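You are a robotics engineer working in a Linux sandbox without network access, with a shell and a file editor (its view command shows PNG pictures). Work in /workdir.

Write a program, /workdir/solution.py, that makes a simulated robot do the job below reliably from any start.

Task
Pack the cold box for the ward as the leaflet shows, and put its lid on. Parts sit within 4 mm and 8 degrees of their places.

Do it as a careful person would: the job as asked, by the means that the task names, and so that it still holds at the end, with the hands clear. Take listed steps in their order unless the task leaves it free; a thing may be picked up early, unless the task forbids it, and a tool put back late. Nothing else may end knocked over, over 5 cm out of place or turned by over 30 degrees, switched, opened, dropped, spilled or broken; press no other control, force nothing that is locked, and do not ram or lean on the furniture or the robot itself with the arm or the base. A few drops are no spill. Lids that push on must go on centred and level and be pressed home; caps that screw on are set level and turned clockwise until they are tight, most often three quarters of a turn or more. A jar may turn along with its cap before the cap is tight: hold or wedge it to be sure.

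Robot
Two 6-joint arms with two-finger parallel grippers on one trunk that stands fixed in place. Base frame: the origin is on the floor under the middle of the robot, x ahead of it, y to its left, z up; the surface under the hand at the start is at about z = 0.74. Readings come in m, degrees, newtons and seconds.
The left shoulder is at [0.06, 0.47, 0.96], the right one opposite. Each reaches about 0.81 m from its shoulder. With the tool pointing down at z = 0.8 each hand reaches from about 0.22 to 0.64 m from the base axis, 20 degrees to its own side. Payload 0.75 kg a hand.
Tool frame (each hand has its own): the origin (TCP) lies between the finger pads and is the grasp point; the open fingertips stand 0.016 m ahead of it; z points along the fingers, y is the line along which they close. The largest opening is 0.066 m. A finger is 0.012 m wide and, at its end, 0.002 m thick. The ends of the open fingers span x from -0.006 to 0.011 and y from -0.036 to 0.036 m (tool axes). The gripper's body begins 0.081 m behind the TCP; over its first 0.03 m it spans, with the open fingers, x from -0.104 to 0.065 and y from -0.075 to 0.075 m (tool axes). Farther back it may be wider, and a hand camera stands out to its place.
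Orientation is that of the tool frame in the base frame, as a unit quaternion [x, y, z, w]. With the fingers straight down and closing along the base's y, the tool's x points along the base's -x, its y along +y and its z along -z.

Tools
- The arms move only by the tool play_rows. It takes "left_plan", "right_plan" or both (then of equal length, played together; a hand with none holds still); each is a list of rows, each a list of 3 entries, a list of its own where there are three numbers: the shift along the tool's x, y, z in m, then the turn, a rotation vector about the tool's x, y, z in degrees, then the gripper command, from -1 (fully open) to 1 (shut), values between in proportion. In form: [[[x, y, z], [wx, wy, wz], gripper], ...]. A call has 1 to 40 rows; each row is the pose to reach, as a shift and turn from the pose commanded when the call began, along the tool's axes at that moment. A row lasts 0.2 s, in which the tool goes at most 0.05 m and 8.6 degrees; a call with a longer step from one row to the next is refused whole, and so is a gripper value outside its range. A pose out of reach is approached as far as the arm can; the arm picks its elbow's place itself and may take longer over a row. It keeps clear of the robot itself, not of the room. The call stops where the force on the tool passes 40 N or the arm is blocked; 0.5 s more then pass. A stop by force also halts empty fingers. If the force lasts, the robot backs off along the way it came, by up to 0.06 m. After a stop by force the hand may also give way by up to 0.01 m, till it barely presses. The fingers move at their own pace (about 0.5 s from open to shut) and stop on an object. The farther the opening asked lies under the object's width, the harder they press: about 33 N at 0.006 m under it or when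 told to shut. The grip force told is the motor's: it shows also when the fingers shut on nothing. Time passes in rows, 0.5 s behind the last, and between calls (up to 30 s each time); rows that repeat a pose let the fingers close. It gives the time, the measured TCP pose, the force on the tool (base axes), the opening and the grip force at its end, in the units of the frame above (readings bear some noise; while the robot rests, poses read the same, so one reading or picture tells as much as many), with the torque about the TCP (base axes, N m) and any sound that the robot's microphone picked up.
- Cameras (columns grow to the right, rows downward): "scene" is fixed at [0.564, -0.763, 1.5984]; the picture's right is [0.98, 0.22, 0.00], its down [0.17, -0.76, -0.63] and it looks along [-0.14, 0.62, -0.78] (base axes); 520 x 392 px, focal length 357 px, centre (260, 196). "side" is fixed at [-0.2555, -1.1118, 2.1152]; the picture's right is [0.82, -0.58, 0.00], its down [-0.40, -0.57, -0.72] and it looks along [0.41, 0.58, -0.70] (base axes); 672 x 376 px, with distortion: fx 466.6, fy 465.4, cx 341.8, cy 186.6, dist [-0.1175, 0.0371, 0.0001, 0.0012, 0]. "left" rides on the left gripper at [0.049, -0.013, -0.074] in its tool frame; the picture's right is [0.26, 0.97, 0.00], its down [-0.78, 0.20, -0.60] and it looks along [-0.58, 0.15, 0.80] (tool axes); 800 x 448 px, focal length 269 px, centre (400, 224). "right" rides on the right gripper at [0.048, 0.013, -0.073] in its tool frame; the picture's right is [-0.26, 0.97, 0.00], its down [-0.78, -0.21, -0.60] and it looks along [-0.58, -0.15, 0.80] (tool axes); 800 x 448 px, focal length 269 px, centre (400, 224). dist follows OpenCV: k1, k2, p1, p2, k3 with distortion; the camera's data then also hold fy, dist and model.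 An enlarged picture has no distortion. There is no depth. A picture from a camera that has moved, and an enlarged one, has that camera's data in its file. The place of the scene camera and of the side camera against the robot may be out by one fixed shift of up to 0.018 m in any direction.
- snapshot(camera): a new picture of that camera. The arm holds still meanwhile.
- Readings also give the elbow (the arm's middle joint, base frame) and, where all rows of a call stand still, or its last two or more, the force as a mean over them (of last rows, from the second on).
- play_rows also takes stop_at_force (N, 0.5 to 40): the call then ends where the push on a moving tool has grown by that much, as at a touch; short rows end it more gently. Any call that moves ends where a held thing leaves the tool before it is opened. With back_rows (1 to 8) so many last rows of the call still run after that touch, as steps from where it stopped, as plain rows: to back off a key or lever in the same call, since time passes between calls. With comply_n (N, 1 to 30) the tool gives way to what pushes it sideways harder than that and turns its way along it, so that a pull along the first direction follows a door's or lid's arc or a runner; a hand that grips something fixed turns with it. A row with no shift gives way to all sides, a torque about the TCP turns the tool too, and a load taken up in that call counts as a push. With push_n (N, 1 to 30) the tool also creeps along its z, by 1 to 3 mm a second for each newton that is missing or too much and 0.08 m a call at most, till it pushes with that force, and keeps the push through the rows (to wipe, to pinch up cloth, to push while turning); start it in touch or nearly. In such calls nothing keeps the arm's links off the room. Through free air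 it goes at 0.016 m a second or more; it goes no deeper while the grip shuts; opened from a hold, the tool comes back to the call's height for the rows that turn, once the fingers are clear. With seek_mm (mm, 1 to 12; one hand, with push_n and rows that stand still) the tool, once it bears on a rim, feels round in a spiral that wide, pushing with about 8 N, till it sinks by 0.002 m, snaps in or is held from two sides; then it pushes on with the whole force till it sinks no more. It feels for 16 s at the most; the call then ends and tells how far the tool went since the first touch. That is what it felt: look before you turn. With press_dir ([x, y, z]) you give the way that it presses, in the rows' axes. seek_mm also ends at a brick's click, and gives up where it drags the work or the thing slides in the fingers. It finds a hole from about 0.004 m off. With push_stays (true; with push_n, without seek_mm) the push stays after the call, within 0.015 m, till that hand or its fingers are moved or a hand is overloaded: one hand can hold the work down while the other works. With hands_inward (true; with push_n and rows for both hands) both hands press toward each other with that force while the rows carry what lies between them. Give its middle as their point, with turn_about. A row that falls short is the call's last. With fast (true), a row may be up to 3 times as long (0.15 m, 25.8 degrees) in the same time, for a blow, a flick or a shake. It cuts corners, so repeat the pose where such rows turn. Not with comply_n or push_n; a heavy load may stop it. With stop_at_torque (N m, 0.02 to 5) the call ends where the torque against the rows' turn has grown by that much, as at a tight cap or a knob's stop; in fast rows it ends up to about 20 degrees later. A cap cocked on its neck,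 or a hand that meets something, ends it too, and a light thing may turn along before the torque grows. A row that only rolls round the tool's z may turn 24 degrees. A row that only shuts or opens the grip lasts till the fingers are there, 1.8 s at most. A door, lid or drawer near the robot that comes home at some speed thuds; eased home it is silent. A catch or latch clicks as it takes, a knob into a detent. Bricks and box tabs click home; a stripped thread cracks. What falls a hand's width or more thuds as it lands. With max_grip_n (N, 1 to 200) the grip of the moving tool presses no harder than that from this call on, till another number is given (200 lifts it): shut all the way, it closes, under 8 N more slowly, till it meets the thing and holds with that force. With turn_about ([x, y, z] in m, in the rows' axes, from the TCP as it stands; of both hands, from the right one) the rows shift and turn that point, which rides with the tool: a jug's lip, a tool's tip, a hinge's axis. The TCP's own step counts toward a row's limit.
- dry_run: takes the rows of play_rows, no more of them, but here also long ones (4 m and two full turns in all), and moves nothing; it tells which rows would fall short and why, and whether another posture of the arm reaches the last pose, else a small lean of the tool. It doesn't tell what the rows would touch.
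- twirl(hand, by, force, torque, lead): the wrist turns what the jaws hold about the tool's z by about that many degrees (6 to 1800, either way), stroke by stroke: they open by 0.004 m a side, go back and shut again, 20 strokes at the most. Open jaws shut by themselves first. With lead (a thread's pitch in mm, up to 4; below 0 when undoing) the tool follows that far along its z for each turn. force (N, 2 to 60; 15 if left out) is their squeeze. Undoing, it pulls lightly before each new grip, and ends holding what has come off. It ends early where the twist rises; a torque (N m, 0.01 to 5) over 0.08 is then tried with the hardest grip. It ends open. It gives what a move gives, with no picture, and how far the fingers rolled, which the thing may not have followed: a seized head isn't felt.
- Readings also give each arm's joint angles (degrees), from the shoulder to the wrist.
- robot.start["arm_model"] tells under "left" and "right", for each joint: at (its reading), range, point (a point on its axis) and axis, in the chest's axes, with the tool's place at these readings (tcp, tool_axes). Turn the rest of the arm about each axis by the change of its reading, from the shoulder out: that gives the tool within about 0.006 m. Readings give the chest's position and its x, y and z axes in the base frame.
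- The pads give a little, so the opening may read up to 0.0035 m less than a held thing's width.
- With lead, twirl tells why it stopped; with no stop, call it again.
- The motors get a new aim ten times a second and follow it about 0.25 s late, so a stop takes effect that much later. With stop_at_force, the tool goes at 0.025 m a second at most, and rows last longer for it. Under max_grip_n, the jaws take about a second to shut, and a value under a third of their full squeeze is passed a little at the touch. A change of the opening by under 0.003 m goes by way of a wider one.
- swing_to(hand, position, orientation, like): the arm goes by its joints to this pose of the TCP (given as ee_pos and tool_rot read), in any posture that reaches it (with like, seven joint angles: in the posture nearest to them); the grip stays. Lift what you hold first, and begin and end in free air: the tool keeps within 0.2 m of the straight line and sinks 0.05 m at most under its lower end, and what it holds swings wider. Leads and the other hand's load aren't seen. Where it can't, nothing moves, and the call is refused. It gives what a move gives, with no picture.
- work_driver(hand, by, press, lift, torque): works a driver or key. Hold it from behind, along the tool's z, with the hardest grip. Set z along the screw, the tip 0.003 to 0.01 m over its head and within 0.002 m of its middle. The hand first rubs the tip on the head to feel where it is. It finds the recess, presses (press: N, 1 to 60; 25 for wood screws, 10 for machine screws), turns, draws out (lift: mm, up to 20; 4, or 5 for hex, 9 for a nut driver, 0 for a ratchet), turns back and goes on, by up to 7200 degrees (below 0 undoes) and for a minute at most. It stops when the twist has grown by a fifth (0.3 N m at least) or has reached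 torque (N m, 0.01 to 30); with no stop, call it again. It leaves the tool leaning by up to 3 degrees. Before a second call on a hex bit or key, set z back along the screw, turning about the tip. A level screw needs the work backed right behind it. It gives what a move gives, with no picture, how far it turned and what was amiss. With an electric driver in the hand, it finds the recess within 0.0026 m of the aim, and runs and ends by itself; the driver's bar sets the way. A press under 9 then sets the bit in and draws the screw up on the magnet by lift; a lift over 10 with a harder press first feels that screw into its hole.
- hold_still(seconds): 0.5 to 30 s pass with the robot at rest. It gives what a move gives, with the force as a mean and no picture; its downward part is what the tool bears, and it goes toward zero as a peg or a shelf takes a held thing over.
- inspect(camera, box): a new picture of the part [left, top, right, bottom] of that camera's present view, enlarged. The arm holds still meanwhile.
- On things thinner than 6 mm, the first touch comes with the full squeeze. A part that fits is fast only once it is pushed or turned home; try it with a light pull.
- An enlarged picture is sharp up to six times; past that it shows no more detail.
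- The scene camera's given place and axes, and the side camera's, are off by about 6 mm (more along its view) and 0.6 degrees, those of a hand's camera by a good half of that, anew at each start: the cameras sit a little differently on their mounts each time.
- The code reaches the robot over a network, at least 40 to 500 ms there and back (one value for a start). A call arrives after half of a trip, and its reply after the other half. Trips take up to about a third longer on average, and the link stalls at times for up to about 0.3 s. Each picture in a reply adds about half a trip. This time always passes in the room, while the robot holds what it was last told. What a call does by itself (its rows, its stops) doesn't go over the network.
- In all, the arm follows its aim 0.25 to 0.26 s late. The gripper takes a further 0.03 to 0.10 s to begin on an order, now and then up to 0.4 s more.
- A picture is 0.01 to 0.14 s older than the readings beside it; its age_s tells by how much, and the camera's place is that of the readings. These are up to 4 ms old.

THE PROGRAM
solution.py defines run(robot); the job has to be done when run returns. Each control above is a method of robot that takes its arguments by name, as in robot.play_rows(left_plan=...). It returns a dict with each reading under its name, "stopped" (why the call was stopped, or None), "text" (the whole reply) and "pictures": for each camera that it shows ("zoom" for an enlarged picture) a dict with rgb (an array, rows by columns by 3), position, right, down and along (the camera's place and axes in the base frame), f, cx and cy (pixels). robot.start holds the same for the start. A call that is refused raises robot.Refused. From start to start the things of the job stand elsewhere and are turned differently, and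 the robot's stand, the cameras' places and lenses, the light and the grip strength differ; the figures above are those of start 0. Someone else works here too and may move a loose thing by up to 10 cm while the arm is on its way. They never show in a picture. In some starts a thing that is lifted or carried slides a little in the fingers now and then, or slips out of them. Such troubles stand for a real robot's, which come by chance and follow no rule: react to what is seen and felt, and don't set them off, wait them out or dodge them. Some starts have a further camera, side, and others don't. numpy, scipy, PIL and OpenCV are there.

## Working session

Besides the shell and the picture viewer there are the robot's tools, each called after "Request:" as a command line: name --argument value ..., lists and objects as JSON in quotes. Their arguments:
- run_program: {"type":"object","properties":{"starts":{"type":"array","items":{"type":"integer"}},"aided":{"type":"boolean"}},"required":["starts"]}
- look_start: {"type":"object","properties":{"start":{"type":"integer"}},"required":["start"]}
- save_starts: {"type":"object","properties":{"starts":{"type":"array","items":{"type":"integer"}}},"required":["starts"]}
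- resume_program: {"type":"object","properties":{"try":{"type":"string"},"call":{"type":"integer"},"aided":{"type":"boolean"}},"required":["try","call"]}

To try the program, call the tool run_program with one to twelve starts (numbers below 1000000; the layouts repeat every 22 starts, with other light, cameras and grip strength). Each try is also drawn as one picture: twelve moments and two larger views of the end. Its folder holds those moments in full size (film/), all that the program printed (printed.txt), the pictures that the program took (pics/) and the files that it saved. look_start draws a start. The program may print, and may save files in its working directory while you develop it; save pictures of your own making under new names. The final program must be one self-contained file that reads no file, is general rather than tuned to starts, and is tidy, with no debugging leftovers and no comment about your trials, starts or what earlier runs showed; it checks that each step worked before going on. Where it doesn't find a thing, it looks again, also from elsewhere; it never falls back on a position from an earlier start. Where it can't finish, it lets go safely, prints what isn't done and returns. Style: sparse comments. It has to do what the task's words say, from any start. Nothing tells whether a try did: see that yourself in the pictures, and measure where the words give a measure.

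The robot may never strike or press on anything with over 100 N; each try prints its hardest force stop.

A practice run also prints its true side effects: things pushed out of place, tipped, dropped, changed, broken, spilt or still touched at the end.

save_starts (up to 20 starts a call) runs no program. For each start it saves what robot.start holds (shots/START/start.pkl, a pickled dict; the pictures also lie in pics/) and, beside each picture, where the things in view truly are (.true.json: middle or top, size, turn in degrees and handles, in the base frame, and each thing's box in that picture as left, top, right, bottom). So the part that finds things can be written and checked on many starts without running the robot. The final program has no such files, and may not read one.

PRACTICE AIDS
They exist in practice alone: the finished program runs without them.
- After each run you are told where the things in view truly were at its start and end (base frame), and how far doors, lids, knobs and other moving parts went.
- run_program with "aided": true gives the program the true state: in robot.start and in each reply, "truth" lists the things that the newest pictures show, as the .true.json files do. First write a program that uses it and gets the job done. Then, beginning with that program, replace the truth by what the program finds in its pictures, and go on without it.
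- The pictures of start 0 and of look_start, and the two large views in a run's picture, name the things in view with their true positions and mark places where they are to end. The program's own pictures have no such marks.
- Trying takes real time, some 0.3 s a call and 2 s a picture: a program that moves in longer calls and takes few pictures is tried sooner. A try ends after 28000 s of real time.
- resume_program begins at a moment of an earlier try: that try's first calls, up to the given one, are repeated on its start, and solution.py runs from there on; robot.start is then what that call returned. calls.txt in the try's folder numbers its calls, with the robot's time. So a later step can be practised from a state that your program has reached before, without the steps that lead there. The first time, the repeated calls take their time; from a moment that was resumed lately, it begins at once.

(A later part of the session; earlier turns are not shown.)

```bash
cd /workdir && cat src/b_vision.py
```

```text
# ---------------------------------------------------------------- pictures

# Each colour is a stretch in the plane of log(R/G) and log(B/G), with its width.
COLOURS = {
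    "blue": ((-0.12, 0.29), (-0.62, 0.52), 0.065),
    "cyan": ((-0.30, 0.10), (-0.72, 0.22), 0.035),
    "board": ((-0.19, 0.15), (-0.33, 0.21), 0.035),
    "teal": ((-0.33, 0.045), (-1.0, 0.08), 0.035),
    "green": ((-0.18, -0.19), (-0.45, -0.48), 0.06),
    "yellow": ((0.07, -0.45), (0.18, -1.5), 0.09),
    "orange": ((0.27, -0.36), (0.62, -0.9), 0.09),
    "grey": ((-0.02, 0.02), (0.05, -0.04), 0.07),
}
SHADES = {"foam": (0.0, 0.8), "dark": (0.0, 0.55), "black": (0.0, 0.42), "white": (0.55, 9.0)}


def chroma(rgb):
    L = np.log(rgb + 6.0)
    return L[..., 0] - L[..., 1], L[..., 2] - L[..., 1]


def white_point(rgb):
    """Tint and brightness of the grey surfaces in a picture."""
    x = rgb[::4, ::4].reshape(-1, 3).astype(np.float32)
    c = np.stack(chroma(x), 1)
    ok = (x.max(1) > 90) & (x.max(1) < 245) & (np.abs(c).max(1) < 0.25)
    if ok.sum() < 50:
        return np.array([0.0, -0.05, 150.0])
    return np.append(np.median(c[ok], 0), np.median(x[ok, 1]))


class View:
    def __init__(self, pic, T=None, white=None, blockers=()):
        self.rgb = np.asarray(pic["rgb"], np.float32)
        self.f, self.c = pic["f"], np.array([pic["cx"], pic["cy"]]) - 0.5
        self.T = camera_pose(pic) if T is None else T
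        self.white = white_point(self.rgb) if white is None else white
        self.blockers = list(blockers)
        self.size = np.array(self.rgb.shape[1::-1])
        self.smooth = cv2.GaussianBlur(self.rgb, (0, 0), 0.7)
        self.maps = {}

    @property
    def eye(self):
        return self.T[:3, 3]

    def project(self, P):
        Q = (np.asarray(P) - self.eye) @ self.T[:3, :3]
        return self.c + self.f * Q[..., :2] / np.maximum(Q[..., 2:], 1e-3)

    def depth(self, P):
        return (np.asarray(P) - self.eye) @ self.T[:3, 2]

    def rays(self, uv):
        d = (np.asarray(uv, float) - self.c) / self.f
        return np.concatenate([d, np.ones_like(d[..., :1])], -1) @ self.T[:3, :3].T

    def on_plane(self, uv, z):
        d = self.rays(uv)
        return self.eye + d * (z - self.eye[2]) / np.minimum(d[..., 2:], -1e-3)

    def inside(self, P, margin=3):
        uv = self.project(P)
        return (self.depth(P) > 0.02) & ((uv > margin) & (uv < self.size - 1 - margin)).all(-1)

    def sees(self, P, others=()):
        return self.inside(P) & ~hidden(self.eye, P, self.blockers + list(others))

    def likeness(self, rgb, name):
        if "|" in name:
            return np.max([self.likeness(rgb, n) for n in name.split("|")], 0)
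        u, v = chroma(rgb)
        a, b, width = COLOURS.get(name, COLOURS["grey"])
        u, v, du, dv = u - self.white[0] - a[0], v - self.white[1] - a[1], b[0] - a[0], b[1] - a[1]
        t = np.clip((u * du + v * dv) / (du * du + dv * dv), 0, 1)
        light = rgb.max(-1) / self.white[2]
        if name in SHADES:
            width = width + 3.0 / (rgb[..., 1] + 6)
        p = np.exp(-((u - t * du) ** 2 + (v - t * dv) ** 2) / (2 * width ** 2))
        lo, hi = SHADES.get(name, (0.2, 9.0))
        return p * np.clip((light - lo) / 0.1 + 1, 0, 1) * np.clip((hi - light) / 0.1, 0, 1)

    def colour(self, name):
        if name not in self.maps:
            self.maps[name] = self.likeness(self.smooth, name).astype(np.float32)
        return self.maps[name]


def camera_pose(pic):
    U, _, V = np.linalg.svd(np.stack([pic["right"], pic["down"], pic["along"]], 1))
    return pose(pic["position"], U @ V)


def sample(image, uv):
    uv = np.asarray(uv, np.float32)
    flat = uv.reshape(-1, uv.shape[-2], 2)
    out = cv2.remap(image, flat, None, cv2.INTER_LINEAR, borderMode=cv2.BORDER_REPLICATE)
    return out.reshape(uv.shape[:-1] + image.shape[2:])


# ---------------------------------------------------------------- fitting shapes to edges

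class Edge:
    """The outline of a convex part, or a closed curve on a face (counter-clockwise about its normal)."""

    def __init__(self, points, inner, outer=None, normal=None, line=False, shade=0, extra=False, keep=None):
        self.points, self.inner, self.outer = np.asarray(points, float), inner, outer
        self.normal = None if normal is None else np.broadcast_to(np.asarray(normal, float), self.points.shape)
        self.line, self.shade, self.extra, self.keep = line, shade, extra, keep

    def samples(self, view, T, spacing):
        """Points in the part's frame, their pixels and the outward normals in the picture."""
        W = xf(T, self.points)
        uv = view.project(W)
        if self.normal is None:
            order = cv2.convexHull(uv.astype(np.float32), returnPoints=False).ravel()[::-1]
        else:
            order = np.arange(len(W))
        after = np.roll(order, -1)
        run = np.concatenate([[0], np.cumsum(np.minimum(norm(uv[after] - uv[order], axis=1), 1500))])
        count = int(np.clip(run[-1] / spacing, 12, 220))
        s = (np.arange(count) + 0.5) * run[-1] / count
        k = np.clip(np.searchsorted(run, s) - 1, 0, len(order) - 1)
        t = ((s - run[k]) / np.maximum(run[k + 1] - run[k], 1e-9))[:, None]
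        A, B = self.points[order[k]], self.points[after[k]]
        P = A + t * (B - A)
        d = unit(uv[after[k]] - uv[order[k]])
        ok = (view.depth(W[order[k]]) > 0.005) & (view.depth(W[after[k]]) > 0.005)
        if self.normal is not None:
            facing = (unit(view.eye - xf(T, P)) * (self.normal[order[k]] @ T[:3, :3].T)).sum(1)
            ok &= facing > 0.15
        if self.keep:
            ok &= self.keep(P)
        return P[ok], view.project(xf(T, P[ok])), np.stack([-d[ok, 1], d[ok, 0]], 1)


class Shape:
    def __init__(self, edges, solids, centre):
        self.edges, self.solids, self.centre = edges, solids, np.asarray(centre, float)


def find_steps(view, edge, uv, n, reach):
    """Offset along each normal at which the picture shows this edge, and how clearly."""
    s = np.arange(-reach - 4, reach + 5.0)
    C = sample(view.smooth, uv[:, None] + s[:, None] * n[:, None])
    u, v = chroma(C)
    if edge.line:
        peak = cv2.GaussianBlur((C[..., 0] + C[..., 1]) / 2 - C[..., 2], (0, 0), 1.2, sigmaY=1e-3)[:, 3:-3]
        strength = np.maximum(peak[:, 1:-1], 0)
        score = np.clip(strength / 30, 0, 1) * np.clip((view.white[1] - v[:, 4:-4]) / 0.3, 0, 1)
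    else:
        peak = norm(C[:, 4:-2] - C[:, 2:-4], axis=2)
        strength = peak[:, 1:-1]
        like = view.likeness(C, edge.inner)
        score = np.maximum(like[:, 2:-6], like[:, 1:-7])
        if edge.outer:
            score = score * view.likeness(C[:, 7:-1], edge.outer)
        elif not edge.shade:
            score = score * (1 - 0.9 * np.minimum(like[:, 8:], like[:, 6:-2]))
        if edge.shade:
            grey = C.mean(2)
            score = score * np.clip(edge.shade * (grey[:, 2:-6] - grey[:, 6:-2]) / (0.1 * grey[:, 4:-4] + 4), 0, 1)
        else:
            score = score * np.sqrt(np.clip(strength / (0.25 * C[:, 4:-4].mean(2) + 8), 0, 1))
        if edge.inner in COLOURS:
            strength = strength * np.hypot(u[:, 5:-3] - u[:, 3:-5], v[:, 5:-3] - v[:, 3:-5])
    a, b, c = peak[:, :-2], peak[:, 1:-1], peak[:, 2:]
    score = score * ((b >= a) & (b > c))
    rank = score * np.sqrt(strength) * np.exp(-0.5 * (s[4:-4] / (0.9 * reach)) ** 2)
    i, j = np.arange(len(uv)), rank.argmax(1)
    a, b, c = a[i, j], b[i, j], c[i, j]
    return s[4 + j] + np.clip(0.5 * (a - c) / np.minimum(a - 2 * b + c, -1e-6), -1, 1), score[i, j]


def measure(view, shape, T, reach, others=(), spacing=4):
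    """Visible edge points of a shape, where the picture shows them, their normals and weights."""
    solids = moved(T, shape.solids, -0.0006) + list(others)
    out = []
    for edge in shape.edges:
        P, uv, n = edge.samples(view, T, spacing)
        ok = view.sees(xf(T, P), solids)
        if ok.any():
            P, uv, n = P[ok], uv[ok], n[ok]
            offset, score = find_steps(view, edge, uv, n, reach)
            ok = (score > 0.2) | (not edge.extra)
            out.append((P[ok], (uv + offset[:, None] * n)[ok], n[ok], 1.0 * (score[ok] > 0.2)))
    if not out:
        return np.zeros((0, 3)), np.zeros((0, 2)), np.zeros((0, 2)), np.zeros(0)
    return tuple(np.concatenate(x) for x in zip(*out))


class Fit:
    def __init__(self, T, count, share, info):
        self.T, self.count, self.share, self.info = T, count, share, info

    def good(self, share=0.5, count=25):
        return self.share >= share and self.count >= count


def spread(shift, height, tilt, yaw):
    """Information matrix of a pose that is known within so many m and degrees."""
    return np.diag(1 / np.array([shift, shift, height, *np.radians([tilt, tilt, yaw])]) ** 2)


def fit(views, shape, T, info, others=(), doubt=0.008, prior=None):
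    """Pose of a shape that suits its edges in the views and a prior belief; T may be off by doubt."""
    prior = T if prior is None else prior
    count, share, H = 0, 0.0, info
    widest = max(doubt * v.f / max(v.depth(xf(T, shape.centre)), 0.05) for v in views)
    for reach in [r for r in (40, 27, 18, 12, 8) if r < 1.25 * widest] + [5, 3, 3]:
        found = [(v,) + measure(v, shape, T, reach, others) for v in views]
        for _ in range(4):
            centre = xf(T, shape.centre)
            e = np.concatenate([centre - xf(prior, shape.centre), logm(T[:3, :3] @ prior[:3, :3].T)])
            H, g, count, total = info.copy(), -info @ e, 0, 0
            for view, P, target, n, w in found:
                W = xf(T, P)
                uv = view.project(W)
                r = (n * (target - uv)).sum(1)
                dz = -(n * (uv - view.c)).sum(1, keepdims=True)
                G = np.hstack([n * view.f, dz]) @ view.T[:3, :3].T / view.depth(W)[:, None]
                J = np.hstack([G, np.cross(W - centre, G)])
                k = w / (1 + (r / (0.3 * reach)) ** 2) ** 2 / (0.5 * reach) ** 2
                H, g = H + (J.T * k) @ J, g + J.T @ (k * r)
                count, total = count + int(((np.abs(r) < 1.3) & (w > 0)).sum()), total + len(r)
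            d = np.linalg.solve(H, g)
            R = expm(d[3:]) @ T[:3, :3]
            T = pose(centre + d[:3] - R @ shape.centre, R)
            share = count / max(total, 1)
    return Fit(T, count, share, H - info)
```

```bash
cd /workdir && cat src/c_parts.py
```

```text
# ---------------------------------------------------------------- the hand and the parts

DOWN = rot("y", 180)
PAD_X = 0.003
TIPS = corners((-0.002, 0, 0.015), (0.009, 0, 0.015))[[0, -1]]
BODY = [corners((-0.033, -0.077, -0.102), (0.033, 0.077, -0.074)),
        corners((0.03, -0.036, -0.115), (0.067, 0.036, -0.066)),
        corners((-0.104, -0.026, -0.138), (-0.033, 0.026, -0.092)),
        corners((-0.036, -0.036, -0.24), (0.036, 0.036, -0.1))]
BODY_POINTS = np.vstack([lattice(C, n) for C, n in zip(BODY, [(4, 9, 2), (3, 4, 3), (4, 3, 3), (3, 3, 5)])])
WEDGE = np.array([p for x0, x1 in ((-0.021, -0.001), (0.018, 0.0086)) for y0, y1 in ((0.003, -0.0008), (0.0235, 0.0006))
                  for p in ((x0, y0, -0.037), (x1, y1, 0.0145))])
KNUCKLE = corners((-0.027, 0.003, -0.078), (0.022, 0.0265, -0.036))
LUMP = np.array([(0.018 + x, y, z - 0.049) for x, z, _ in ring(0.0115, 0, 8) for y in (0.004, 0.0265)])
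FINGER_POINTS = np.vstack([lattice(WEDGE, (4, 2, 9)), lattice(KNUCKLE, (4, 3, 3)), LUMP])


def both_fingers(P, opening):
    return [(P + [0, opening / 2, 0]) * [1, side, 1] for side in (1, -1)]


def finger_solids(opening):
    return [planes(P) for C in (WEDGE, KNUCKLE, LUMP) for P in both_fingers(C, opening)]


def hand_points(opening):
    return np.vstack(both_fingers(FINGER_POINTS, opening) + [BODY_POINTS])


def fingertips(opening):
    edges = [Edge(P, "black", keep=lambda P: P[:, 2] > -0.012) for P in both_fingers(np.array(
        [(x, y, 0.014) for x in (-0.00095, 0.0086) for y in (-0.00075, 0.00045)]
        + [(-0.0124, 0.0022, -0.02), (0.0141, 0.0022, -0.02), (-0.015, 0.0161, -0.02), (0.0151, 0.0161, -0.02)]), opening)]
    return Shape(edges, [], (0, 0, 0))


class Kind(Shape):
    """A part's looks and bulk, and how it is held. Its frame has the origin in the middle of its foot."""

    def __init__(self, name, count, edges, slabs, marker, paint, turns, spots, lowest, pitches, lying=None):
        self.slabs = np.array([s + (0.0,) * (7 - len(s)) for s in slabs])
        outlines = [prism(*s, n=3) for s in self.slabs]
        self.points = np.unique(np.vstack(outlines).round(4), axis=0)
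        self.height, self.radius = self.points[:, 2].max(), norm(self.points[:, :2], axis=1).max()
        super().__init__(edges, [planes(P) for P in outlines], (0, 0, 0.7 * self.height))
        self.name, self.count, self.marker, self.paint, self.turns = name, count, marker, paint, turns
        self.rests = [np.eye(4)] + ([] if lying is None else [lying @ pose((0, 0, -self.height / 2))])
        self.widths = np.array([width for _, width in spots])
        self.pitches = np.asarray(pitches, float)
        G = np.array([T for T, _ in spots])[:, None] @ DOWN @ rot("y", -self.pitches) @ pose((-PAD_X, 0, -0.005))
        self.grasps = raised(G, np.maximum(lowest - xf(G, TIPS)[..., 2].min(-1), 0))
        self.usable = np.array([[distance(xf(g, hand_points(w + 0.012)), self.slabs).min() > 0.001 for g in row]
                                for row, w in zip(self.grasps, self.widths)])


def around(z, width, step):
    return [(at(0, 0, z, a), width) for a in range(0, 360, step)]


def outward(n=40):
    return ring(1.0, 0.0, n)


TILTS, ALL_TILTS = np.arange(-52.5, 53, 7.5), np.arange(-135, 136, 7.5)
RIM, FLOOR, RIBS, FOAM, SOCKET, PLUG = 0.1, 0.014, 0.068, 0.0298, 0.025, 0.008
HOLES, SLOT = [(0.03, 0.03), (-0.03, 0.03), (-0.03, -0.03)], (0.03, -0.03)
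SHELL = prism(0.106, 0.076, 0, RIM, 0.014)
PACK_BODY = filleted(0.0099, 0.057, 0, 0.0566, 0.005, 0.0049)
LOGGER_BODY = filleted(0.015, 0.006, 0, 0.06, 0.0029, 0.0022)
FOAM_BODY = prism(0.0625, 0.0585, 0, FOAM, 0.0078)
POST = np.vstack([drum(0.0079, FOAM, 0.0705), ring(0.0064, 0.072)])
PACK_CAP = np.vstack([drum(0.0084, 0.0566, 0.073), ring(0.0074, 0.074)])
VIAL_CAP = np.vstack([drum(0.011, 0.055, 0.0573), ring(0.0103, 0.058)])
HANDLE = np.vstack([prism(0.0358, 0.0083, 0.0435, 0.0455), prism(0.0353, 0.0078, 0.045, 0.046),
                    prism(0.0342, 0.0065, 0.0222, 0.04)])

BOX = Kind(
    "cold box", 1,
    [Edge(SHELL, "blue"), Edge(rounded(0.0921, 0.0622, 0.0002, RIM)[::-1], "blue", "grey", UP)],
    [(0.008, 0.062, 0, RIM, 0, x, 0) for x in (-0.098, 0.098)] + [(0.092, 0.008, 0, RIM, 0, 0, y) for y in (-0.068, 0.068)]
    + [(0.008, 0.008, 0, RIM, 0.008, x, y) for x in (-0.096, 0.096) for y in (-0.066, 0.066)] + [(0.09, 0.06, 0, FLOOR)],
    "blue", [(SHELL, 1), (rounded(0.092, 0.062, 0.001, RIM), 0)], 2,
    [(at(x, y, 0.086, a), 0.016) for x in (-0.04, 0, 0.04) for y in (-0.068, 0.068) for a in (0, 180)]
    + [(at(x, 0, 0.086, a), 0.016) for x in (-0.098, 0.098) for a in (90, 270)], 0.076, np.arange(-30, 31, 7.5))
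PACK = Kind(
    "cool pack", 2,
    [Edge(PACK_BODY, "cyan"), Edge(PACK_CAP, "white", "cyan", extra=True)],
    [(0.0099, 0.057, 0, 0.0566, 0.005), (0.0084, 0.0084, 0.0566, 0.074, 0.0084)],
    "cyan", [(PACK_BODY, 1), (PACK_CAP, 0)], 2, around(0.066, 0.0168, 15), 0.0585, np.arange(-90, 91, 7.5),
    pose((0, 0, 0.01)) @ rot("y", 90))
INSERT = Kind(
    "vial insert", 1,
    [Edge(FOAM_BODY, "foam"), Edge(POST, "white", "foam"), Edge(rounded(0.01924, 0.0086, 0.0024, 0.03, *SLOT), "yellow", None, UP, line=True)]
    + [Edge(ring(0.016, FOAM, 40, *xy), "foam", "foam", UP, shade=-1) for xy in HOLES],
    [(0.0625, 0.0585, 0, FOAM, 0.0078), (0.0079, 0.0079, FOAM, 0.072, 0.0079)],
    "dark", [(FOAM_BODY, 1), (POST, 0), (rounded(0.02, 0.012, 0.002, FOAM, 0.03, -0.034), 0)], 1,
    around(0.057, 0.0158, 15), 0.04, TILTS)
VIAL = Kind(
    "vial", 3,
    [Edge(VIAL_CAP, "orange"), Edge(ring(0.0151, 0.0262), "orange", "grey", outward(), extra=True),
     Edge(ring(0.0151, 0.0363)[::-1], "orange", "grey", outward()[::-1], extra=True)],
    [(0.015, 0.015, 0, 0.042, 0.015), (0.0103, 0.0103, 0.042, 0.058, 0.0103)],
    "orange", [(drum(0.015, 0.026, 0.036), 1), (drum(0.015, 0.036, 0.042), 0), (VIAL_CAP, 1)], 24,
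    around(0.036, 0.03, 15), SOCKET + 0.003, ALL_TILTS, pose((0, 0, 0.015)) @ rot("y", 90))
LOGGER = Kind(
    "logger", 1, [Edge(LOGGER_BODY, "yellow")], [(0.015, 0.006, 0, 0.06, 0.0029)], "yellow", [(LOGGER_BODY, 1)], 2,
    [(at(0, 0, 0.046, a), 0.03 if a % 180 else 0.012) for a in range(0, 360, 90)], SOCKET + 0.008, ALL_TILTS,
    pose((0, 0, 0.006)) @ rot("x", -90))
LID = Kind(
    "lid", 1,
    [Edge(rounded(0.106, 0.076, 0.014, 0.0222), "white", None, UP, shade=1), Edge(HANDLE, "blue"),
     Edge(prism(0.106, 0.076, 0.0085, 0.0222, 0.014), "grey", "board|blue", extra=True)],
    [(0.106, 0.076, PLUG, 0.0222, 0.014), (0.0342, 0.0065, 0.0222, 0.046), (0.088, 0.058, 0, PLUG)],
    "blue", [(HANDLE, 1)], 2, around(0.035, 0.014, 180), 0.026, np.arange(-37.5, 38, 7.5))
KINDS = [BOX, LID, INSERT, PACK, VIAL, LOGGER]


class Part:
    def __init__(self, kind, T):
        self.kind, self.T = kind, T
        self.seat = None

    @property
    def centre(self):
        return xf(self.T, (0, 0, self.kind.height / 2))

    def solids(self, grow=0.0):
        return moved(self.T, self.kind.solids, grow)


# ---------------------------------------------------------------- finding parts

def in_work_area(P):
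    return (P[..., 0] > 0.2) & (P[..., 0] < 0.8) & (np.abs(P[..., 1]) < 0.8)


def open_pixels(view, z, others):
    """Where the picture shows the work area at this height with nothing known in front of it."""
    w, h = view.size // 5
    uv = (np.stack(np.meshgrid(np.arange(w), np.arange(h)), -1).reshape(-1, 2) + 0.5) * view.size / (w, h) - 0.5
    P = view.on_plane(uv, z)
    ok = in_work_area(P)
    ok[ok] = ~hidden(view.eye, P[ok], view.blockers + list(others))
    return cv2.resize(ok.reshape(h, w).astype(np.float32), tuple(view.size), interpolation=cv2.INTER_LINEAR) > 0.9


def match(view, kind, signed, poses):
    """Slides each pose till its painted silhouette covers the kind's colour; gives (score, pose), best first."""
    uv = np.vstack([view.project(xf(T, P)) for T in poses[::2] for P, _ in kind.paint])
    middle, half = (uv.min(0) + uv.max(0)) / 2, min(np.ptp(uv, axis=0).max() / 2, 500)
    k = min(1.0, 20 / half)
    n, slide = int(2 * half * k) + 10, int(0.7 * half * k) + 2
    origin = middle * k - n / 2
    small = cv2.resize(signed, None, fx=k, fy=k, interpolation=cv2.INTER_AREA)
    shift = np.c_[np.eye(2), slide - origin - (k - 1) / 2]
    window = cv2.warpAffine(small, shift, (n + 2 * slide,) * 2)
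    out = []
    for T in poses:
        paint = np.zeros((n, n), np.uint8)
        for P, value in kind.paint:
            outline = np.clip(view.project(xf(T, P)) * k - origin, -500, 500)
            cv2.fillConvexPoly(paint, cv2.convexHull((outline * 16).astype(np.int32)), value, shift=4)
        template = 2.0 * paint.astype(np.float32) - cv2.dilate(paint, np.ones((7, 7)))
        scores = cv2.matchTemplate(window, template, cv2.TM_CCORR) / max(np.abs(template).sum(), 1)
        _, score, _, place = cv2.minMaxLoc(scores)
        c = xf(T, kind.centre)
        out.append((score, shifted(T, view.on_plane(view.project(c) + (np.array(place) - slide) / k, c[2]) - c)))
    return sorted(out, key=lambda x: -x[0])


def spot(view, kind, others=(), level=TABLE + 0.003, tilt=2.5):
    """Fits of the parts of one kind that a picture shows, apart from the solids known."""
    z = level + kind.height / 2
    signed = (2 * view.colour(kind.marker) - 1) * open_pixels(view, z - 0.01, others)
    mask = cv2.morphologyEx((signed > 0).astype(np.uint8), cv2.MORPH_CLOSE, np.ones((3, 3)))
    _, _, stats, centres = cv2.connectedComponentsWithStats(mask)
    size = np.prod(np.sort(np.ptp(kind.paint[0][0], axis=0))[1:])
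    info, found = spread(0.02, 0.002 * tilt, tilt, 10), []
    for i in 1 + np.argsort(-stats[1:, 4])[:10]:
        p = view.on_plane(centres[i], z)
        area = stats[i, 4] * (view.depth(p) / view.f) ** 2 / size
        if stats[i, 4] < 25 or not 0.1 < area < 6 or any(norm(xf(F.T, kind.centre) - p) < kind.radius + 0.02 for F in found):
            continue
        for _ in range(3 if kind is BOX else 1):
            poses = [at(p[0], p[1], level, yaw) @ rest for rest in kind.rests
                     for yaw in range(0, 360 // (kind.turns if rest is kind.rests[0] else 1), 15)]
            guesses = match(view, kind, signed, poses)
            p = guesses[0][1][:3, 3]
        tried, fits = [], []
        for score, T in guesses:
            if score > max(0.25, guesses[0][0] - 0.2) and len(tried) < 4 and all(gap(T, U)[1] > 40 for U in tried):
                tried.append(T)
                fits.append(fit([view], kind, T, info, others, 0.003 + 0.15 * kind.radius))
        fits = [F for F in fits if F.good(0.6, 12 + 600 * kind.radius)]
        if fits:
            found.append(max(fits, key=lambda F: F.count * F.share ** 2))
    return found
```

```bash
cd /workdir && cat src/d_arm.py; cat dev/rec.py; cat exp/e6.py; cat tools/dbg.py; cat tools/t10.py
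```

```text
# ---------------------------------------------------------------- the arms

UPPER, FOREARM, HAND = np.array([0.06, 0.0, 0.3]), 0.3, 0.1998
BEND = np.degrees(np.arctan2(UPPER[0], UPPER[2]))
JOINTS = "zyyzyz"
LONGEST = 0.602

# What may differ between the read and the true arm: joint zeros, give under load, and the hand's seat.
DOUBTS = np.array([0.7, 1.0, 1.0, 3.0, 3.0, 3.0] + [1.0, 1.0, 1.5, 1.5] + [0.004] * 3 + [0.008] * 3)


class Stuck(Exception):
    pass


class Slipped(Exception):
    pass


def links(shoulder, q):
    """Frames behind each joint, and the tool's."""
    T, out = pose(shoulder), []
    for i, step in enumerate([(0, 0, 0), UPPER, (0, 0, 0), (0, 0, FOREARM), (0, 0, 0), (0, 0, HAND)]):
        T = T @ rot(JOINTS[i], q[..., i])
        out.append(T)
        T = T @ pose(step)
    return out + [T]


def joints(shoulder, T):
    """Joint angles for tool poses, drawn in where they lie too far out, and how far that is."""
    w = T[..., :3, 3] - HAND * T[..., :3, 2] - shoulder
    r, z, a = np.hypot(w[..., 0], w[..., 1]), w[..., 2], norm(UPPER)
    short = np.maximum(r - np.sqrt(np.maximum(LONGEST ** 2 - z * z, 0.01)), 0)
    r = r - short
    e = np.arccos(np.clip((r * r + z * z - a * a - FOREARM ** 2) / (2 * a * FOREARM), -1, 1))
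    lean = np.arctan2(r, z) - np.arctan2(FOREARM * np.sin(e), a + FOREARM * np.cos(e))
    turn, lean, e = np.degrees([np.arctan2(w[..., 1], w[..., 0]), lean, e])
    M = rot("y", -lean - e) @ rot("z", -turn) @ T
    wrist = np.degrees([np.arctan2(M[..., 1, 2], M[..., 0, 2]), np.arccos(np.clip(M[..., 2, 2], -1, 1)),
                        np.arctan2(M[..., 2, 1], -M[..., 2, 0])])
    return np.stack([turn, lean - BEND, e + BEND, *wrist], -1), short


def strain(q, short):
    """How awkward postures are; infinite where they will not do."""
    elbow, roll, pitch, spin = q[..., 2], np.abs(q[..., 3]), q[..., 4], np.abs(q[..., 5])
    cost = ((np.maximum(55 - elbow, 0) / 18) ** 2 + (np.maximum(42 - pitch, 0) / 14) ** 2 + (roll / 70) ** 2
            + (spin / 200) ** 2 + (np.maximum(spin - 145, 0) / 15) ** 2 + (np.maximum(pitch - 105, 0) / 10) ** 2)
    fine = (short == 0) & (elbow < 150) & (pitch > 14) & (pitch < 120) & (roll < 130) & (spin < 166) & (np.abs(q[..., 0]) < 115)
    return np.where(fine, cost, np.inf)


def loads(q):
    """Gravity's lever on shoulder, elbow, forearm and wrist, about 1 at the most."""
    s1, s2 = np.sin(np.radians(q[..., 1] + BEND)), np.sin(np.radians(q[..., 1] + q[..., 2]))
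    c2, (_, _, _, s3, s4, _), (_, _, _, c3, c4, _) = (np.cos(np.radians(q[..., 1] + q[..., 2])),
                                                     np.moveaxis(np.sin(np.radians(q)), -1, 0), np.moveaxis(np.cos(np.radians(q)), -1, 0))
    out = s2 * c4 + c2 * c3 * s4
    return np.stack([0.62 * s1 + 0.42 * s2 + 0.07 * out, 0.9 * s2 + 0.15 * out, -s2 * s3 * s4, s2 * c3 * c4 + c2 * s4], -1)


def ease(n):
    t = np.arange(1, n + 1) / n
    return t * t * (3 - 2 * t)


class Arm:
    def __init__(self, robot, side):
        start = robot.start
        self.robot, self.side, self.sign = robot, side, 1 if side == "left" else -1
        self.shoulder = np.add(start["chest position"], start["arm_model"][side]["point"][1])
        self.errors = np.zeros(len(DOUBTS))
        self.held, self.hold = None, None
        self.read(start)
        self.aperture = self.opening
        self.given_mount = inv(self.nominal(self.q)) @ camera_pose(start["pictures"][side])
        self.mount = self.given_mount
        self.play = np.zeros(6)
        self.aim = self.nominal(self.order(self.q, self.play))

    def nominal(self, q):
        return links(self.shoulder, q)[-1]

    def read(self, reply):
        T = pose(reply[self.side + "_ee_pos"], Rotation.from_quat(reply[self.side + "_tool_rot"]).as_matrix())
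        self.settle(T)
        self.opening = reply[self.side + "_grip_width"]

    def settle(self, T):
        q, short = joints(self.shoulder, T)
        self.q, self.overreach = q, T[:3, 3] - self.nominal(q)[:3, 3]

    def flex(self, q):
        out = self.errors[:6] + 0 * q
        out[..., 1:5] += self.errors[6:10] * loads(q)
        return out

    @property
    def seat(self):
        return pose(self.errors[10:13], expm(self.errors[13:16]))

    def true(self, q):
        return self.nominal(q + self.flex(q)) @ self.seat

    @property
    def tool(self):
        return shifted(self.true(self.q), self.overreach)

    def solve(self, T):
        """Joint readings at which the tool truly has these poses, and by how much they are out of reach."""
        bent, short = joints(self.shoulder, T @ inv(self.seat))
        return bent - self.flex(bent - self.flex(bent)), short

    def strain(self, T):
        return strain(*self.solve(T))

    def friction(self, q):
        """Sag and dead band of each joint, in degrees."""
        load = loads(q)[..., :1]
        return load * [0, 1.45, 0, 0, 0, 0] + [0, 0, 0.45, 0, 0, 0], load * [0, 0.95, 0, 0, 0, 0] + [0.3, 0, 0.5, 0.18, 0.15, 0.22]

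    def order(self, q, play):
        sag, band = self.friction(q)
        return q - sag + band * play

    def send(self, poses, **options):
        D = inv(self.aim) @ np.array(poses)
        turns = Rotation.from_matrix(D[:, :3, :3]).as_rotvec(degrees=True)
        grip = float(np.clip(1 - self.aperture / 0.033, -1, 1))
        rows = [[d[:3, 3].tolist(), w.tolist(), grip] for d, w in zip(D, turns)]
        reply = self.robot.play_rows(**{self.side + "_plan": rows}, **options)
        self.read(reply)
        self.aim = poses[-1]
        if reply["stopped"] or options:
            self.forget_aim()
        if self.held is not None and self.aperture == 0 and self.opening < 0.005:
            raise Slipped
        return reply

    def forget_aim(self):
        self.play = np.zeros(6)
        self.aim = self.nominal(self.order(self.q, self.play))

    def follow(self, path, touching=False):
        """Goes through these joint readings, leading each joint by its dead band. False if stopped on the way."""
        before, last, play, poses = self.q, self.q, self.play, [self.aim]
        for q in path:
            play = np.clip(play + (q - last) / 0.08, -1, 1)
            T, last, A = self.nominal(self.order(q, play)), q, poses[-1]
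            n = int(max(np.divide(gap(A, T), (0.048, 8.3)))) + 1
            poses += [blend(A, T, (k + 1) / n) for k in range(n)]
        poses = poses[1:]
        while poses:
            n = next((k for k, T in enumerate(poses[:40]) if gap(T, self.aim)[1] > 170), 40)
            if self.send(poses[:n])["stopped"]:
                return False
            poses = poses[n:]
        self.play = play
        if not touching:
            sag, band = self.friction(self.q)
            left = np.clip((self.order(last, play) - self.q + sag) / band, -1, 1)
            self.play = np.where(((self.q - before) * play > 0.3) & (np.abs(play) == 1), play, left)
            self.aim = self.nominal(self.order(self.q, self.play))
        return True

    def line(self, goal, step=0.012, touching=False, via=()):
        """Straight lines of the true tool, at about this many m a row."""
        poses, A = [], self.tool
        for B in list(via) + [goal]:
            n = int(max(np.divide(gap(A, B), (step, 250 * step)))) + 2
            poses, A = poses + [blend(A, B, t) for t in ease(n)], B
        path = np.unwrap(np.vstack([self.q, self.solve(np.array(poses))[0]]), period=360, axis=0)
        return self.follow(path[1:], touching)

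    def reach(self, goal, within=0.001, step=0.012, tries=3, point=(0, 0, 0)):
        """Like line, with corrections till a point on the tool is where it should be."""
        for _ in range(tries):
            if not self.line(goal, step):
                return False
            if norm((xf(self.tool, point) - xf(goal, point)) * [1, 1, 0.5]) < within:
                break
        return True

    def swing(self, stations):
        """Goes by the joints through these postures."""
        Q = np.vstack([self.q, stations])
        fine = np.vstack([a + np.linspace(0, 1, 12, endpoint=False)[:, None] * (b - a) for a, b in zip(Q, Q[1:])] + [Q[-1]])
        T = self.nominal(fine)
        steps = [max(np.divide(gap(A, B), (0.042, 7.6))) for A, B in zip(T, T[1:])]
        run = np.concatenate([[0], np.cumsum(np.maximum(steps, np.abs(np.diff(fine, axis=0)).max(1) / 12) + 1e-9)])
        n = int(run[-1]) + 4
        speed = np.cumsum(np.minimum(np.minimum(np.arange(1, n + 1) / 2, (np.arange(n, 0, -1) / 4) ** 1.5), 1))
        return self.follow(np.stack([np.interp(speed / speed[-1] * run[-1], run, x) for x in fine.T], 1))

    def grip(self, aperture):
        self.aperture = float(np.clip(aperture, 0, 0.066))
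        self.send([self.aim] * 3)

    def solids(self, grow=0.0):
        return moved(self.tool, finger_solids(self.opening) + [planes(C) for C in BODY], grow)

    def picture(self):
        pic = self.robot.snapshot(camera=self.side)["pictures"][self.side]
        self.settle(camera_pose(pic) @ inv(self.given_mount))
        view = View(pic, self.tool @ self.mount)
        view.arm, view.q, view.opening = self, self.q, self.opening
        self.place(view)
        return view

    def place(self, view):
        """Sets a picture's pose by the present calibration."""
        T = self.true(view.q)
        view.T, view.blockers = T @ self.mount, moved(T, finger_solids(view.opening), 0.002)

    def find_fingers(self, views):
        """Corrects the camera's mount by where its pictures show the fingertips."""
        seen = [View({"rgb": v.rgb, "f": v.f, "cx": v.c[0] + 0.5, "cy": v.c[1] + 0.5}, self.given_mount) for v in views]
        F = fit(seen, fingertips(views[0].opening), np.eye(4), spread(0.003, 0.003, 0.2, 0.2), doubt=0.006)
        if F.good(0.5, 40):
            self.mount = inv(F.T) @ self.given_mount


class Calibration:
    """Learns the arms' errors from pictures of the box, which stands level on the table."""

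    def __init__(self, arms):
        self.arms, self.places, self.sightings = arms, [], []
        self.box_moved()

    def box_moved(self):
        self.fresh = True

    def add(self, view, F):
        if self.fresh:
            self.places.append(np.array([*F.T[:2, 3], np.radians(yaw_of(F.T))]))
            self.fresh = False
        k = len(self.places) - 1
        if any(s[0] is view.arm and s[2] == k and np.abs(s[1] - view.q).max() < 7 for s in self.sightings):
            return
        lever = np.eye(6)
        lever[:3, 3:] = np.cross(np.eye(3), view.eye - xf(F.T, BOX.centre)).T
        doubt = lever @ np.linalg.inv(F.info + spread(1, 1, 90, 90)) @ lever.T + np.linalg.inv(spread(0.0012, 0.0012, 0.3, 0.3))
        turn = 180 * (abs(wrap(yaw_of(F.T) - np.degrees(self.places[k][2]))) > 90)
        self.sightings.append((view.arm, view.q, k, rot("z", turn) @ inv(F.T) @ view.T, np.linalg.inv(np.linalg.cholesky(doubt))))
        self.solve()

    def solve(self):
        m = len(DOUBTS)
        weights = np.concatenate([1 / DOUBTS ** 2] * 2 + [np.full(3 * len(self.places), 1e-3)])
        for step in range(4):
            H = np.diag(weights)
            g = -weights * np.concatenate([a.errors for a in self.arms] + [np.zeros(3 * len(self.places))])
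            for arm, q, k, camera, whiten in self.sightings:
                frames = np.array(links(arm.shoulder, q + arm.flex(q)))
                tool, (x, y, yaw) = frames[-1] @ arm.seat, self.places[k]
                model, seen = tool @ arm.mount, at(x, y, TABLE, np.degrees(yaw)) @ camera
                p, R = model[:3, 3], tool[:3, :3].T
                axes = np.array([T[:3, "xyz".index(a)] for T, a in zip(frames, JOINTS)])
                own = np.radians(np.hstack([np.cross(axes, p - frames[:6, :3, 3]), axes]))
                own = np.vstack([own, own[1:5] * loads(q)[:, None], np.hstack([R, 0 * R]), np.hstack([np.cross(R, p - tool[:3, 3]), R])])
                J, i = np.zeros((6, len(H))), m * self.arms.index(arm)
                J[:, i:i + m] = own.T
                J[:, 2 * m + 3 * k:2 * m + 3 * k + 3] = -np.array([[1, 0, 0, 0, 0, 0], [0, 1, 0, 0, 0, 0], [y - p[1], p[0] - x, 0, 0, 0, 1]]).T
                J, r = whiten @ J, whiten @ np.concatenate([seen[:3, 3] - p, logm(seen[:3, :3] @ model[:3, :3].T)])
                w = 1 / (1 + r @ r / 20) if step else 1.0
                H, g = H + w * J.T @ J, g + w * J.T @ r
            d = np.linalg.solve(H, g)
            for i, arm in enumerate(self.arms):
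                arm.errors = arm.errors + d[m * i:m * i + m]
            self.places = list(np.array(self.places) + d[2 * m:].reshape(-1, 3))


import pickle, time, traceback
LOG = []


class Recorder:
    def __init__(self, robot):
        self.robot, self.start, self.Refused, self.n = robot, robot.start, robot.Refused, 0
        self.keep("start", {}, robot.start)

    def keep(self, name, args, r):
        d = {k: v for k, v in r.items() if k not in ("pictures",)}
        d["pictures"] = {c: {k: v for k, v in p.items() if k != "rgb"} for c, p in r.get("pictures", {}).items()}
        LOG.append(dict(call=name, n=self.n, args=args, reply=d, wall=time.time()))
        if "t" in r: self.t = r["t"]
        if "truth" in r: self.truth = r["truth"]
        if r.get("stopped"): print("   STOPPED", self.n, r["stopped"])

    def __getattr__(self, name):
        f = getattr(self.robot, name)

        def call(**args):
            r = f(**args)
            self.n += 1
            self.keep(name, args, r)
            return r
        return call


real_run = run


def run(robot):
    np.set_printoptions(precision=4, suppress=True, linewidth=170)
    try:
        real_run(Recorder(robot))
    except Exception:
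        print(traceback.format_exc())
    finally:
        pickle.dump(LOG, open("log.pkl", "wb"))
def run(robot):
    L,R=Arm(robot,'left'),Arm(robot,'right')
    def go(a,x,y,z,yaw,p,snap=True):
        q,_=a.solve(at(x,y*a.sign,z,yaw*a.sign)@DOWN@rot('y',-p)); a.swing([q]); print(a.side,q,(a.q-q).round(2),(a.tool-a.true(q))[:3,3]*1e3)
        if snap: a.picture()
    S=[(.34,.5,1.02,-90,-10),(.46,.2,1.02,-150,-10),(.46,.2,1.02,-90,-10),(.3,.22,1.02,-30,0),(.52,.3,1.02,30,5)]
    go(R,*S[0])
    for s in S[1:]+S[:1]: go(L,*s)
    for s in S[1:]: go(R,*s)
import sys,glob,pickle,json,os
sys.path.insert(0,'/workdir/tools')
exec(''.join(open(f).read() for f in sorted(glob.glob('/workdir/src/*.py'))))
np.set_printoptions(precision=4,suppress=True,linewidth=170)
def draw(view,items,scale=1,others=(),crop=None):
    im=cv2.resize(view.rgb[...,::-1].astype('u1'),None,fx=scale,fy=scale,interpolation=cv2.INTER_CUBIC)
    for shape,T in items:
        P,t,n,w=measure(view,shape,T,3,others); uv=view.project(xf(T,P)); r=np.abs((n*(t-uv)).sum(1))
        for q,ww,rr in zip((uv+.5)*scale-.5,w,r):
            cv2.circle(im,(int(q[0]*16),int(q[1]*16)),14,(0,255,0) if ww>0 and rr<1.3 else (0,0,255),-1,cv2.LINE_AA,4)
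    if crop: im=im[crop[1]*scale:crop[3]*scale,crop[0]*scale:crop[2]*scale]
    return im
def tile(ims,cols,out='/workdir/view/a.png',scale=1):
    ims=[cv2.resize(i,None,fx=scale,fy=scale,interpolation=cv2.INTER_AREA) if scale!=1 else i for i in ims]
    h=max(i.shape[0] for i in ims);w=max(i.shape[1] for i in ims); S=np.zeros(((len(ims)+cols-1)//cols*h,cols*w,3),np.uint8)
    for k,i in enumerate(ims): S[k//cols*h:k//cols*h+i.shape[0],k%cols*w:k%cols*w+i.shape[1]]=i
    cv2.imwrite(out,S)
def logpics(run): return [e for e in pickle.load(open(glob.glob(f'/workdir/runs/{run}*/log.pkl')[0],'rb')) if e['kind']=='pic']
def vrect(view,T,ra,rb,res,grid=.005,ax=(0,1)):
    from rect import rect
    p={'rgb':view.rgb.astype('u1'),'f':view.f,'cx':view.c[0]+.5,'cy':view.c[1]+.5,'position':view.eye,'right':view.T[:3,0],'down':view.T[:3,1],'along':view.T[:3,2]}
    return rect(p,T[:3,3],T[:3,ax[0]],T[:3,ax[1]],ra,rb,res,grid)
def tcp(s,h): return pose(s[h+'_ee_pos'],Rotation.from_quat(s[h+'_tool_rot']).as_matrix())
def shapefit(make,x0,data,sig,rounds=(5,3,3,3),info=None):
    """alternate pose fits and shape updates; data: list of [view,T]"""
    x=np.array(x0,float); info=spread(.02,.02,5,5) if info is None else info
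    for reach in rounds:
        sh=make(x); Js=[];rs=[]
        for i,(v,T) in enumerate(data):
            F=fit([v],sh,T,info,reaches=(reach,)); T=F.T; data[i][1]=T
            solids=moved(T,sh.solids,-.0006); rows=[]
            pert=[make(x+1e-5*np.eye(len(x))[k]) for k in range(len(x))]
            for ie,e in enumerate(sh.edges):
                P,uv,n=e.samples(v,T,3); ok=v.sees(xf(T,P),solids)
                if not ok.any(): continue
                P,uv,n=P[ok],uv[ok],n[ok]; r,sc=find_steps(v,e,uv,n,reach)
                W=xf(T,P); G=np.hstack([n*v.f,-(n*(uv-v.c)).sum(1,keepdims=True)])@v.T[:3,:3].T/v.depth(W)[:,None]
                J=np.hstack([G,np.cross(W-xf(T,sh.centre),G)])
                if e.normal is None: order=cv2.convexHull(v.project(xf(T,e.points)).astype('f4'),returnPoints=False).ravel()
                else: order=np.arange(len(e.points))
                A=e.points[order];Bb=e.points[np.roll(order,-1)];d=Bb-A
                t=np.clip(((P[:,None]-A)*d).sum(2)/np.maximum((d*d).sum(1),1e-14),0,1); k=norm(A+t[...,None]*d-P[:,None],axis=2).argmin(1); t=t[np.arange(len(P)),k][:,None]
                S=[]
                for p in pert:
                    dp=(p.edges[ie].points-e.points)/1e-5; dP=dp[order[k]]*(1-t)+dp[np.roll(order,-1)[k]]*t
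                    S.append((G*(dP@T[:3,:3].T)).sum(1))
                w=(sc>.2)/(1+(r/(.3*reach))**2)
                rows.append(np.hstack([J,np.array(S).T,r[:,None]])*w[:,None])
            M=np.vstack(rows); Jp=M[:,:6]; M=M[:,6:]
            M=M-Jp@np.linalg.solve(Jp.T@Jp+info,Jp.T@M); Js.append(M)
        M=np.vstack(Js); H=M[:,:-1].T@M[:,:-1]+np.diag(1/np.array(sig)**2)
        x=x+np.linalg.solve(H,M[:,:-1].T@M[:,-1]+(np.array(x0)-x)/np.array(sig)**2)
        print(np.round(x*1e3,2),'rms %.2f'%np.sqrt((M[:,-1]**2).mean()))
    print('sd',np.round(np.sqrt(np.diag(np.linalg.inv(H)))*1e3,2))
    return x
import time;t=time.time()
exec(open('/workdir/tools/dbg.py').read())
print(time.time()-t,[(k.name,k.usable.mean().round(2)) for k in KINDS], len(hand_points(.03)))
names={'cold box':BOX,'cool pack':PACK,'insulin vial':VIAL,'temperature logger':LOGGER,'vial insert':INSERT,'cold box lid':LID}
def V(p,s,h): return View(p,blockers=moved(tcp(s,h),finger_solids(s[h+'_grip_width']),.002) if h!='scene' else [])
ims=[]
for s in map(int,sys.argv[1:]):
    st=pickle.load(open(f'shots/{s}/start.pkl','rb'))
    for h in('left','right'):
        v=V(st['pictures'][h],st,h); tr=json.load(open(glob.glob(f'shots/{s}/pics/*_{h}.true.json')[0])); tr=tr if isinstance(tr,list) else tr['things']
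        parts=[];t=time.time()
        for k in KINDS:
            for F in spot(v,k,[S for p in parts for S in p.solids()],tilt=5):
                parts.append(Part(k,F.T)); c=parts[-1].centre
                d=min([(norm(c-x['centre']),x['yaw'],x['tilt']) for x in tr if names.get(x['name']) is k]+[(9,0,0)])
                print(s,h,k.name,F.count,round(F.share,2),'off %.0f mm'%(d[0]*1e3),'yaw %.0f/%.0f tilt %.0f/%.0f'%(yaw_of(F.T),d[1],tilt_of(F.T),d[2]))
        print('   %.1f s'%(time.time()-t)); ims.append(draw(v,[(p.kind,p.T) for p in parts]))
tile(ims,3,scale=.75)
```

```bash
cd /workdir && ls runs/011_start16 runs/011_start16/pics && cat runs/011_start16/printed.txt | head -30 && python3 - <<'E'
import pickle
L=pickle.load(open('runs/011_start16/log.pkl','rb'))
print([(e['call'],e['n']) for e in L])
for x in L[0]['reply']['truth']: print(x)
print(L[2]['reply'].keys()); print(L[1]['reply']['text'])
E
python3 tools/map.py
```

```text
runs/011_start16:
calls.txt
film
film.png
log.pkl
pics
printed.txt
solution.py

runs/011_start16/pics:
000_left.json
000_left.png
000_right.json
000_right.png
000_scene.json
000_scene.png
000_side.json
000_side.png
002_right.json
002_right.png
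005_left.json
005_left.png
007_left.json
007_left.png
010_left.json
010_left.png
012_left.json
012_left.png
015_left.json
015_left.png
017_right.json
017_right.png
020_right.json
020_right.png
022_right.json
022_right.png
025_right.json
025_right.png
right [  0.9811 -14.3021 113.656  -10.1256  80.9597 -87.3964] [-0.16  0.27 -0.2   0.03  0.16  0.07] [ 0.5 -0.7 -0.3]
left [-37.8273  22.0822  67.6644   9.2713  86.4926 111.9088] [-0.01  0.23  0.14  0.07 -0.03 -0.29] [ 0.   0.2 -2.6]
left [-37.2888  30.5522  53.917    8.1052 101.5152  53.916 ] [ 0.13 -0.19  0.39 -0.32 -0.36  0.12] [-0.1  0.1 -0.6]
left [-46.1577  -2.0076 100.0782   0.      81.9294 -16.1577] [-0.01  0.18 -0.32  0.1   0.2   0.58] [ 0.8 -0.4  0.6]
left [-21.8723  24.6483  63.1746   3.9318  89.0874 -51.8289] [ 0.   -0.34  0.64  0.1   0.08 -0.16] [-2.4  1.4 -0.6]
left [ -0.9402 -14.3027 113.6566  10.1259  80.9527  87.4367] [ 0.12  0.06  0.31  0.01 -0.75 -0.39] [ 1.3  0.5 -1.9]
right [  37.8466   22.1098   67.6213   -9.2724   86.511  -111.8922] [ 0.39  0.03  0.41  0.01 -0.03  0.09] [-2.9  2.  -2.5]
right [ 37.3069  30.5856  53.8608  -8.104  101.5404 -53.9011] [-0.14  0.   -0.26 -0.02 -0.08 -0.23] [ 1.5 -0.4  1.2]
right [ 46.1806  -1.9808 100.0469  -0.      81.9339  16.1806] [ 0.09 -0.06 -0.01 -0.06 -0.03  0.08] [-0.2  0.3  0.4]
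right [21.8945 24.666  63.1462 -3.933  89.0995 51.8503] [-0.09 -0.02  0.21 -0.17  0.11  0.06] [-0.5 -1.7 -0.9]
[('start', 0), ('play_rows', 1), ('snapshot', 2), ('play_rows', 3), ('snapshot', 4), ('play_rows', 5), ('snapshot', 6), ('play_rows', 7), ('snapshot', 8), ('play_rows', 9), ('snapshot', 10), ('play_rows', 11), ('snapshot', 12), ('play_rows', 13), ('snapshot', 14), ('play_rows', 15), ('snapshot', 16), ('play_rows', 17), ('snapshot', 18), ('play_rows', 19), ('snapshot', 20)]
{'name': 'cold box', 'centre': [0.545, 0.021, 0.79], 'size': [0.212, 0.152, 0.1], 'yaw': 1.0, 'tilt': 0, 'foot_top_z': [0.74, 0.84]}
{'name': 'vial insert', 'centre': [0.639, 0.347, 0.781], 'size': [0.125, 0.117, 0.072], 'yaw': -108.0, 'tilt': 4, 'foot_top_z': [0.74, 0.821]}
{'name': 'insulin vial', 'centre': [0.376, 0.224, 0.769], 'size': [0.03, 0.03, 0.058], 'yaw': 30.0, 'tilt': 0, 'foot_top_z': [0.74, 0.798]}
{'name': 'insulin vial', 'centre': [0.727, 0.152, 0.755], 'size': [0.03, 0.03, 0.058], 'yaw': 93.0, 'tilt': 90, 'foot_top_z': [0.737, 0.772]}
{'name': 'insulin vial', 'centre': [0.45, -0.096, 0.769], 'size': [0.03, 0.03, 0.058], 'yaw': -131.0, 'tilt': 0, 'foot_top_z': [0.74, 0.798]}
{'name': 'temperature logger', 'centre': [0.408, 0.338, 0.77], 'size': [0.03, 0.012, 0.06], 'yaw': 15.0, 'tilt': 0, 'foot_top_z': [0.74, 0.8]}
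{'name': 'cool pack', 'centre': [0.555, -0.325, 0.783], 'size': [0.02, 0.114, 0.074], 'yaw': -90.0, 'tilt': 0, 'foot_top_z': [0.746, 0.82]}
{'name': 'cool pack', 'centre': [0.416, -0.4, 0.75], 'size': [0.02, 0.114, 0.074], 'yaw': -174.0, 'tilt': 90, 'foot_top_z': [0.74, 0.76]}
{'name': 'cold box lid', 'centre': [0.58, -0.219, 0.769], 'size': [0.212, 0.152, 0.046], 'yaw': 0.0, 'tilt': 0, 'foot_top_z': [0.746, 0.792]}
{'name': 'cold dose board', 'centre': [0.576, 0.23, 0.749], 'size': [0.19, 0.22, 0.018], 'yaw': -92.0, 'tilt': 0, 'foot_top_z': [0.74, 0.758]}
{'name': 'cool pack board', 'centre': [0.575, -0.275, 0.743], 'size': [0.27, 0.23, 0.006], 'yaw': -90.0, 'tilt': 0, 'foot_top_z': [0.74, 0.746]}
dict_keys(['stopped', 'text', 'taken', 'truth', 'pictures'])
t: 3.7
left_ee_pos: [0.3339, 0.1165, 0.9832]
left_tool_rot: [0.002, 1.0, 0.01, -0.006]
left_contact_force: [-0.7, 1.3, -0.6]
left_wrist_torque: [-0.04, -0.04, 0.0]
left_grip_width: 0.0661
left_finger_force: 0.0
left_joint angles: [52.3, 19.1, 0.0, 78.7, -0.1, 83.5, 52.0]
left_elbow: [0.1558, 0.347, 1.2261]
right_ee_pos: [0.3405, -0.5007, 1.0197]
right_tool_rot: [-0.703, 0.706, -0.06, -0.063]
right_contact_force: [5.8, 1.0, 2.0]
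right_wrist_torque: [-0.03, 0.05, -0.06]
right_grip_width: 0.0659
right_finger_force: 0.0
right_joint angles: [0.8, -13.9, 0.0, 113.4, -10.2, 81.1, -87.4]
right_elbow: [0.0443, -0.4703, 1.2638]
right joints allow a turn about the tool's z of: [260.0, -80.0]
chest position: [0.0, -0.0001, 0.96]
chest axes: [[1.0, 0.0, 0.0], [0.0, 1.0, 0.0], [0.0, 0.0, 1.0]]
```

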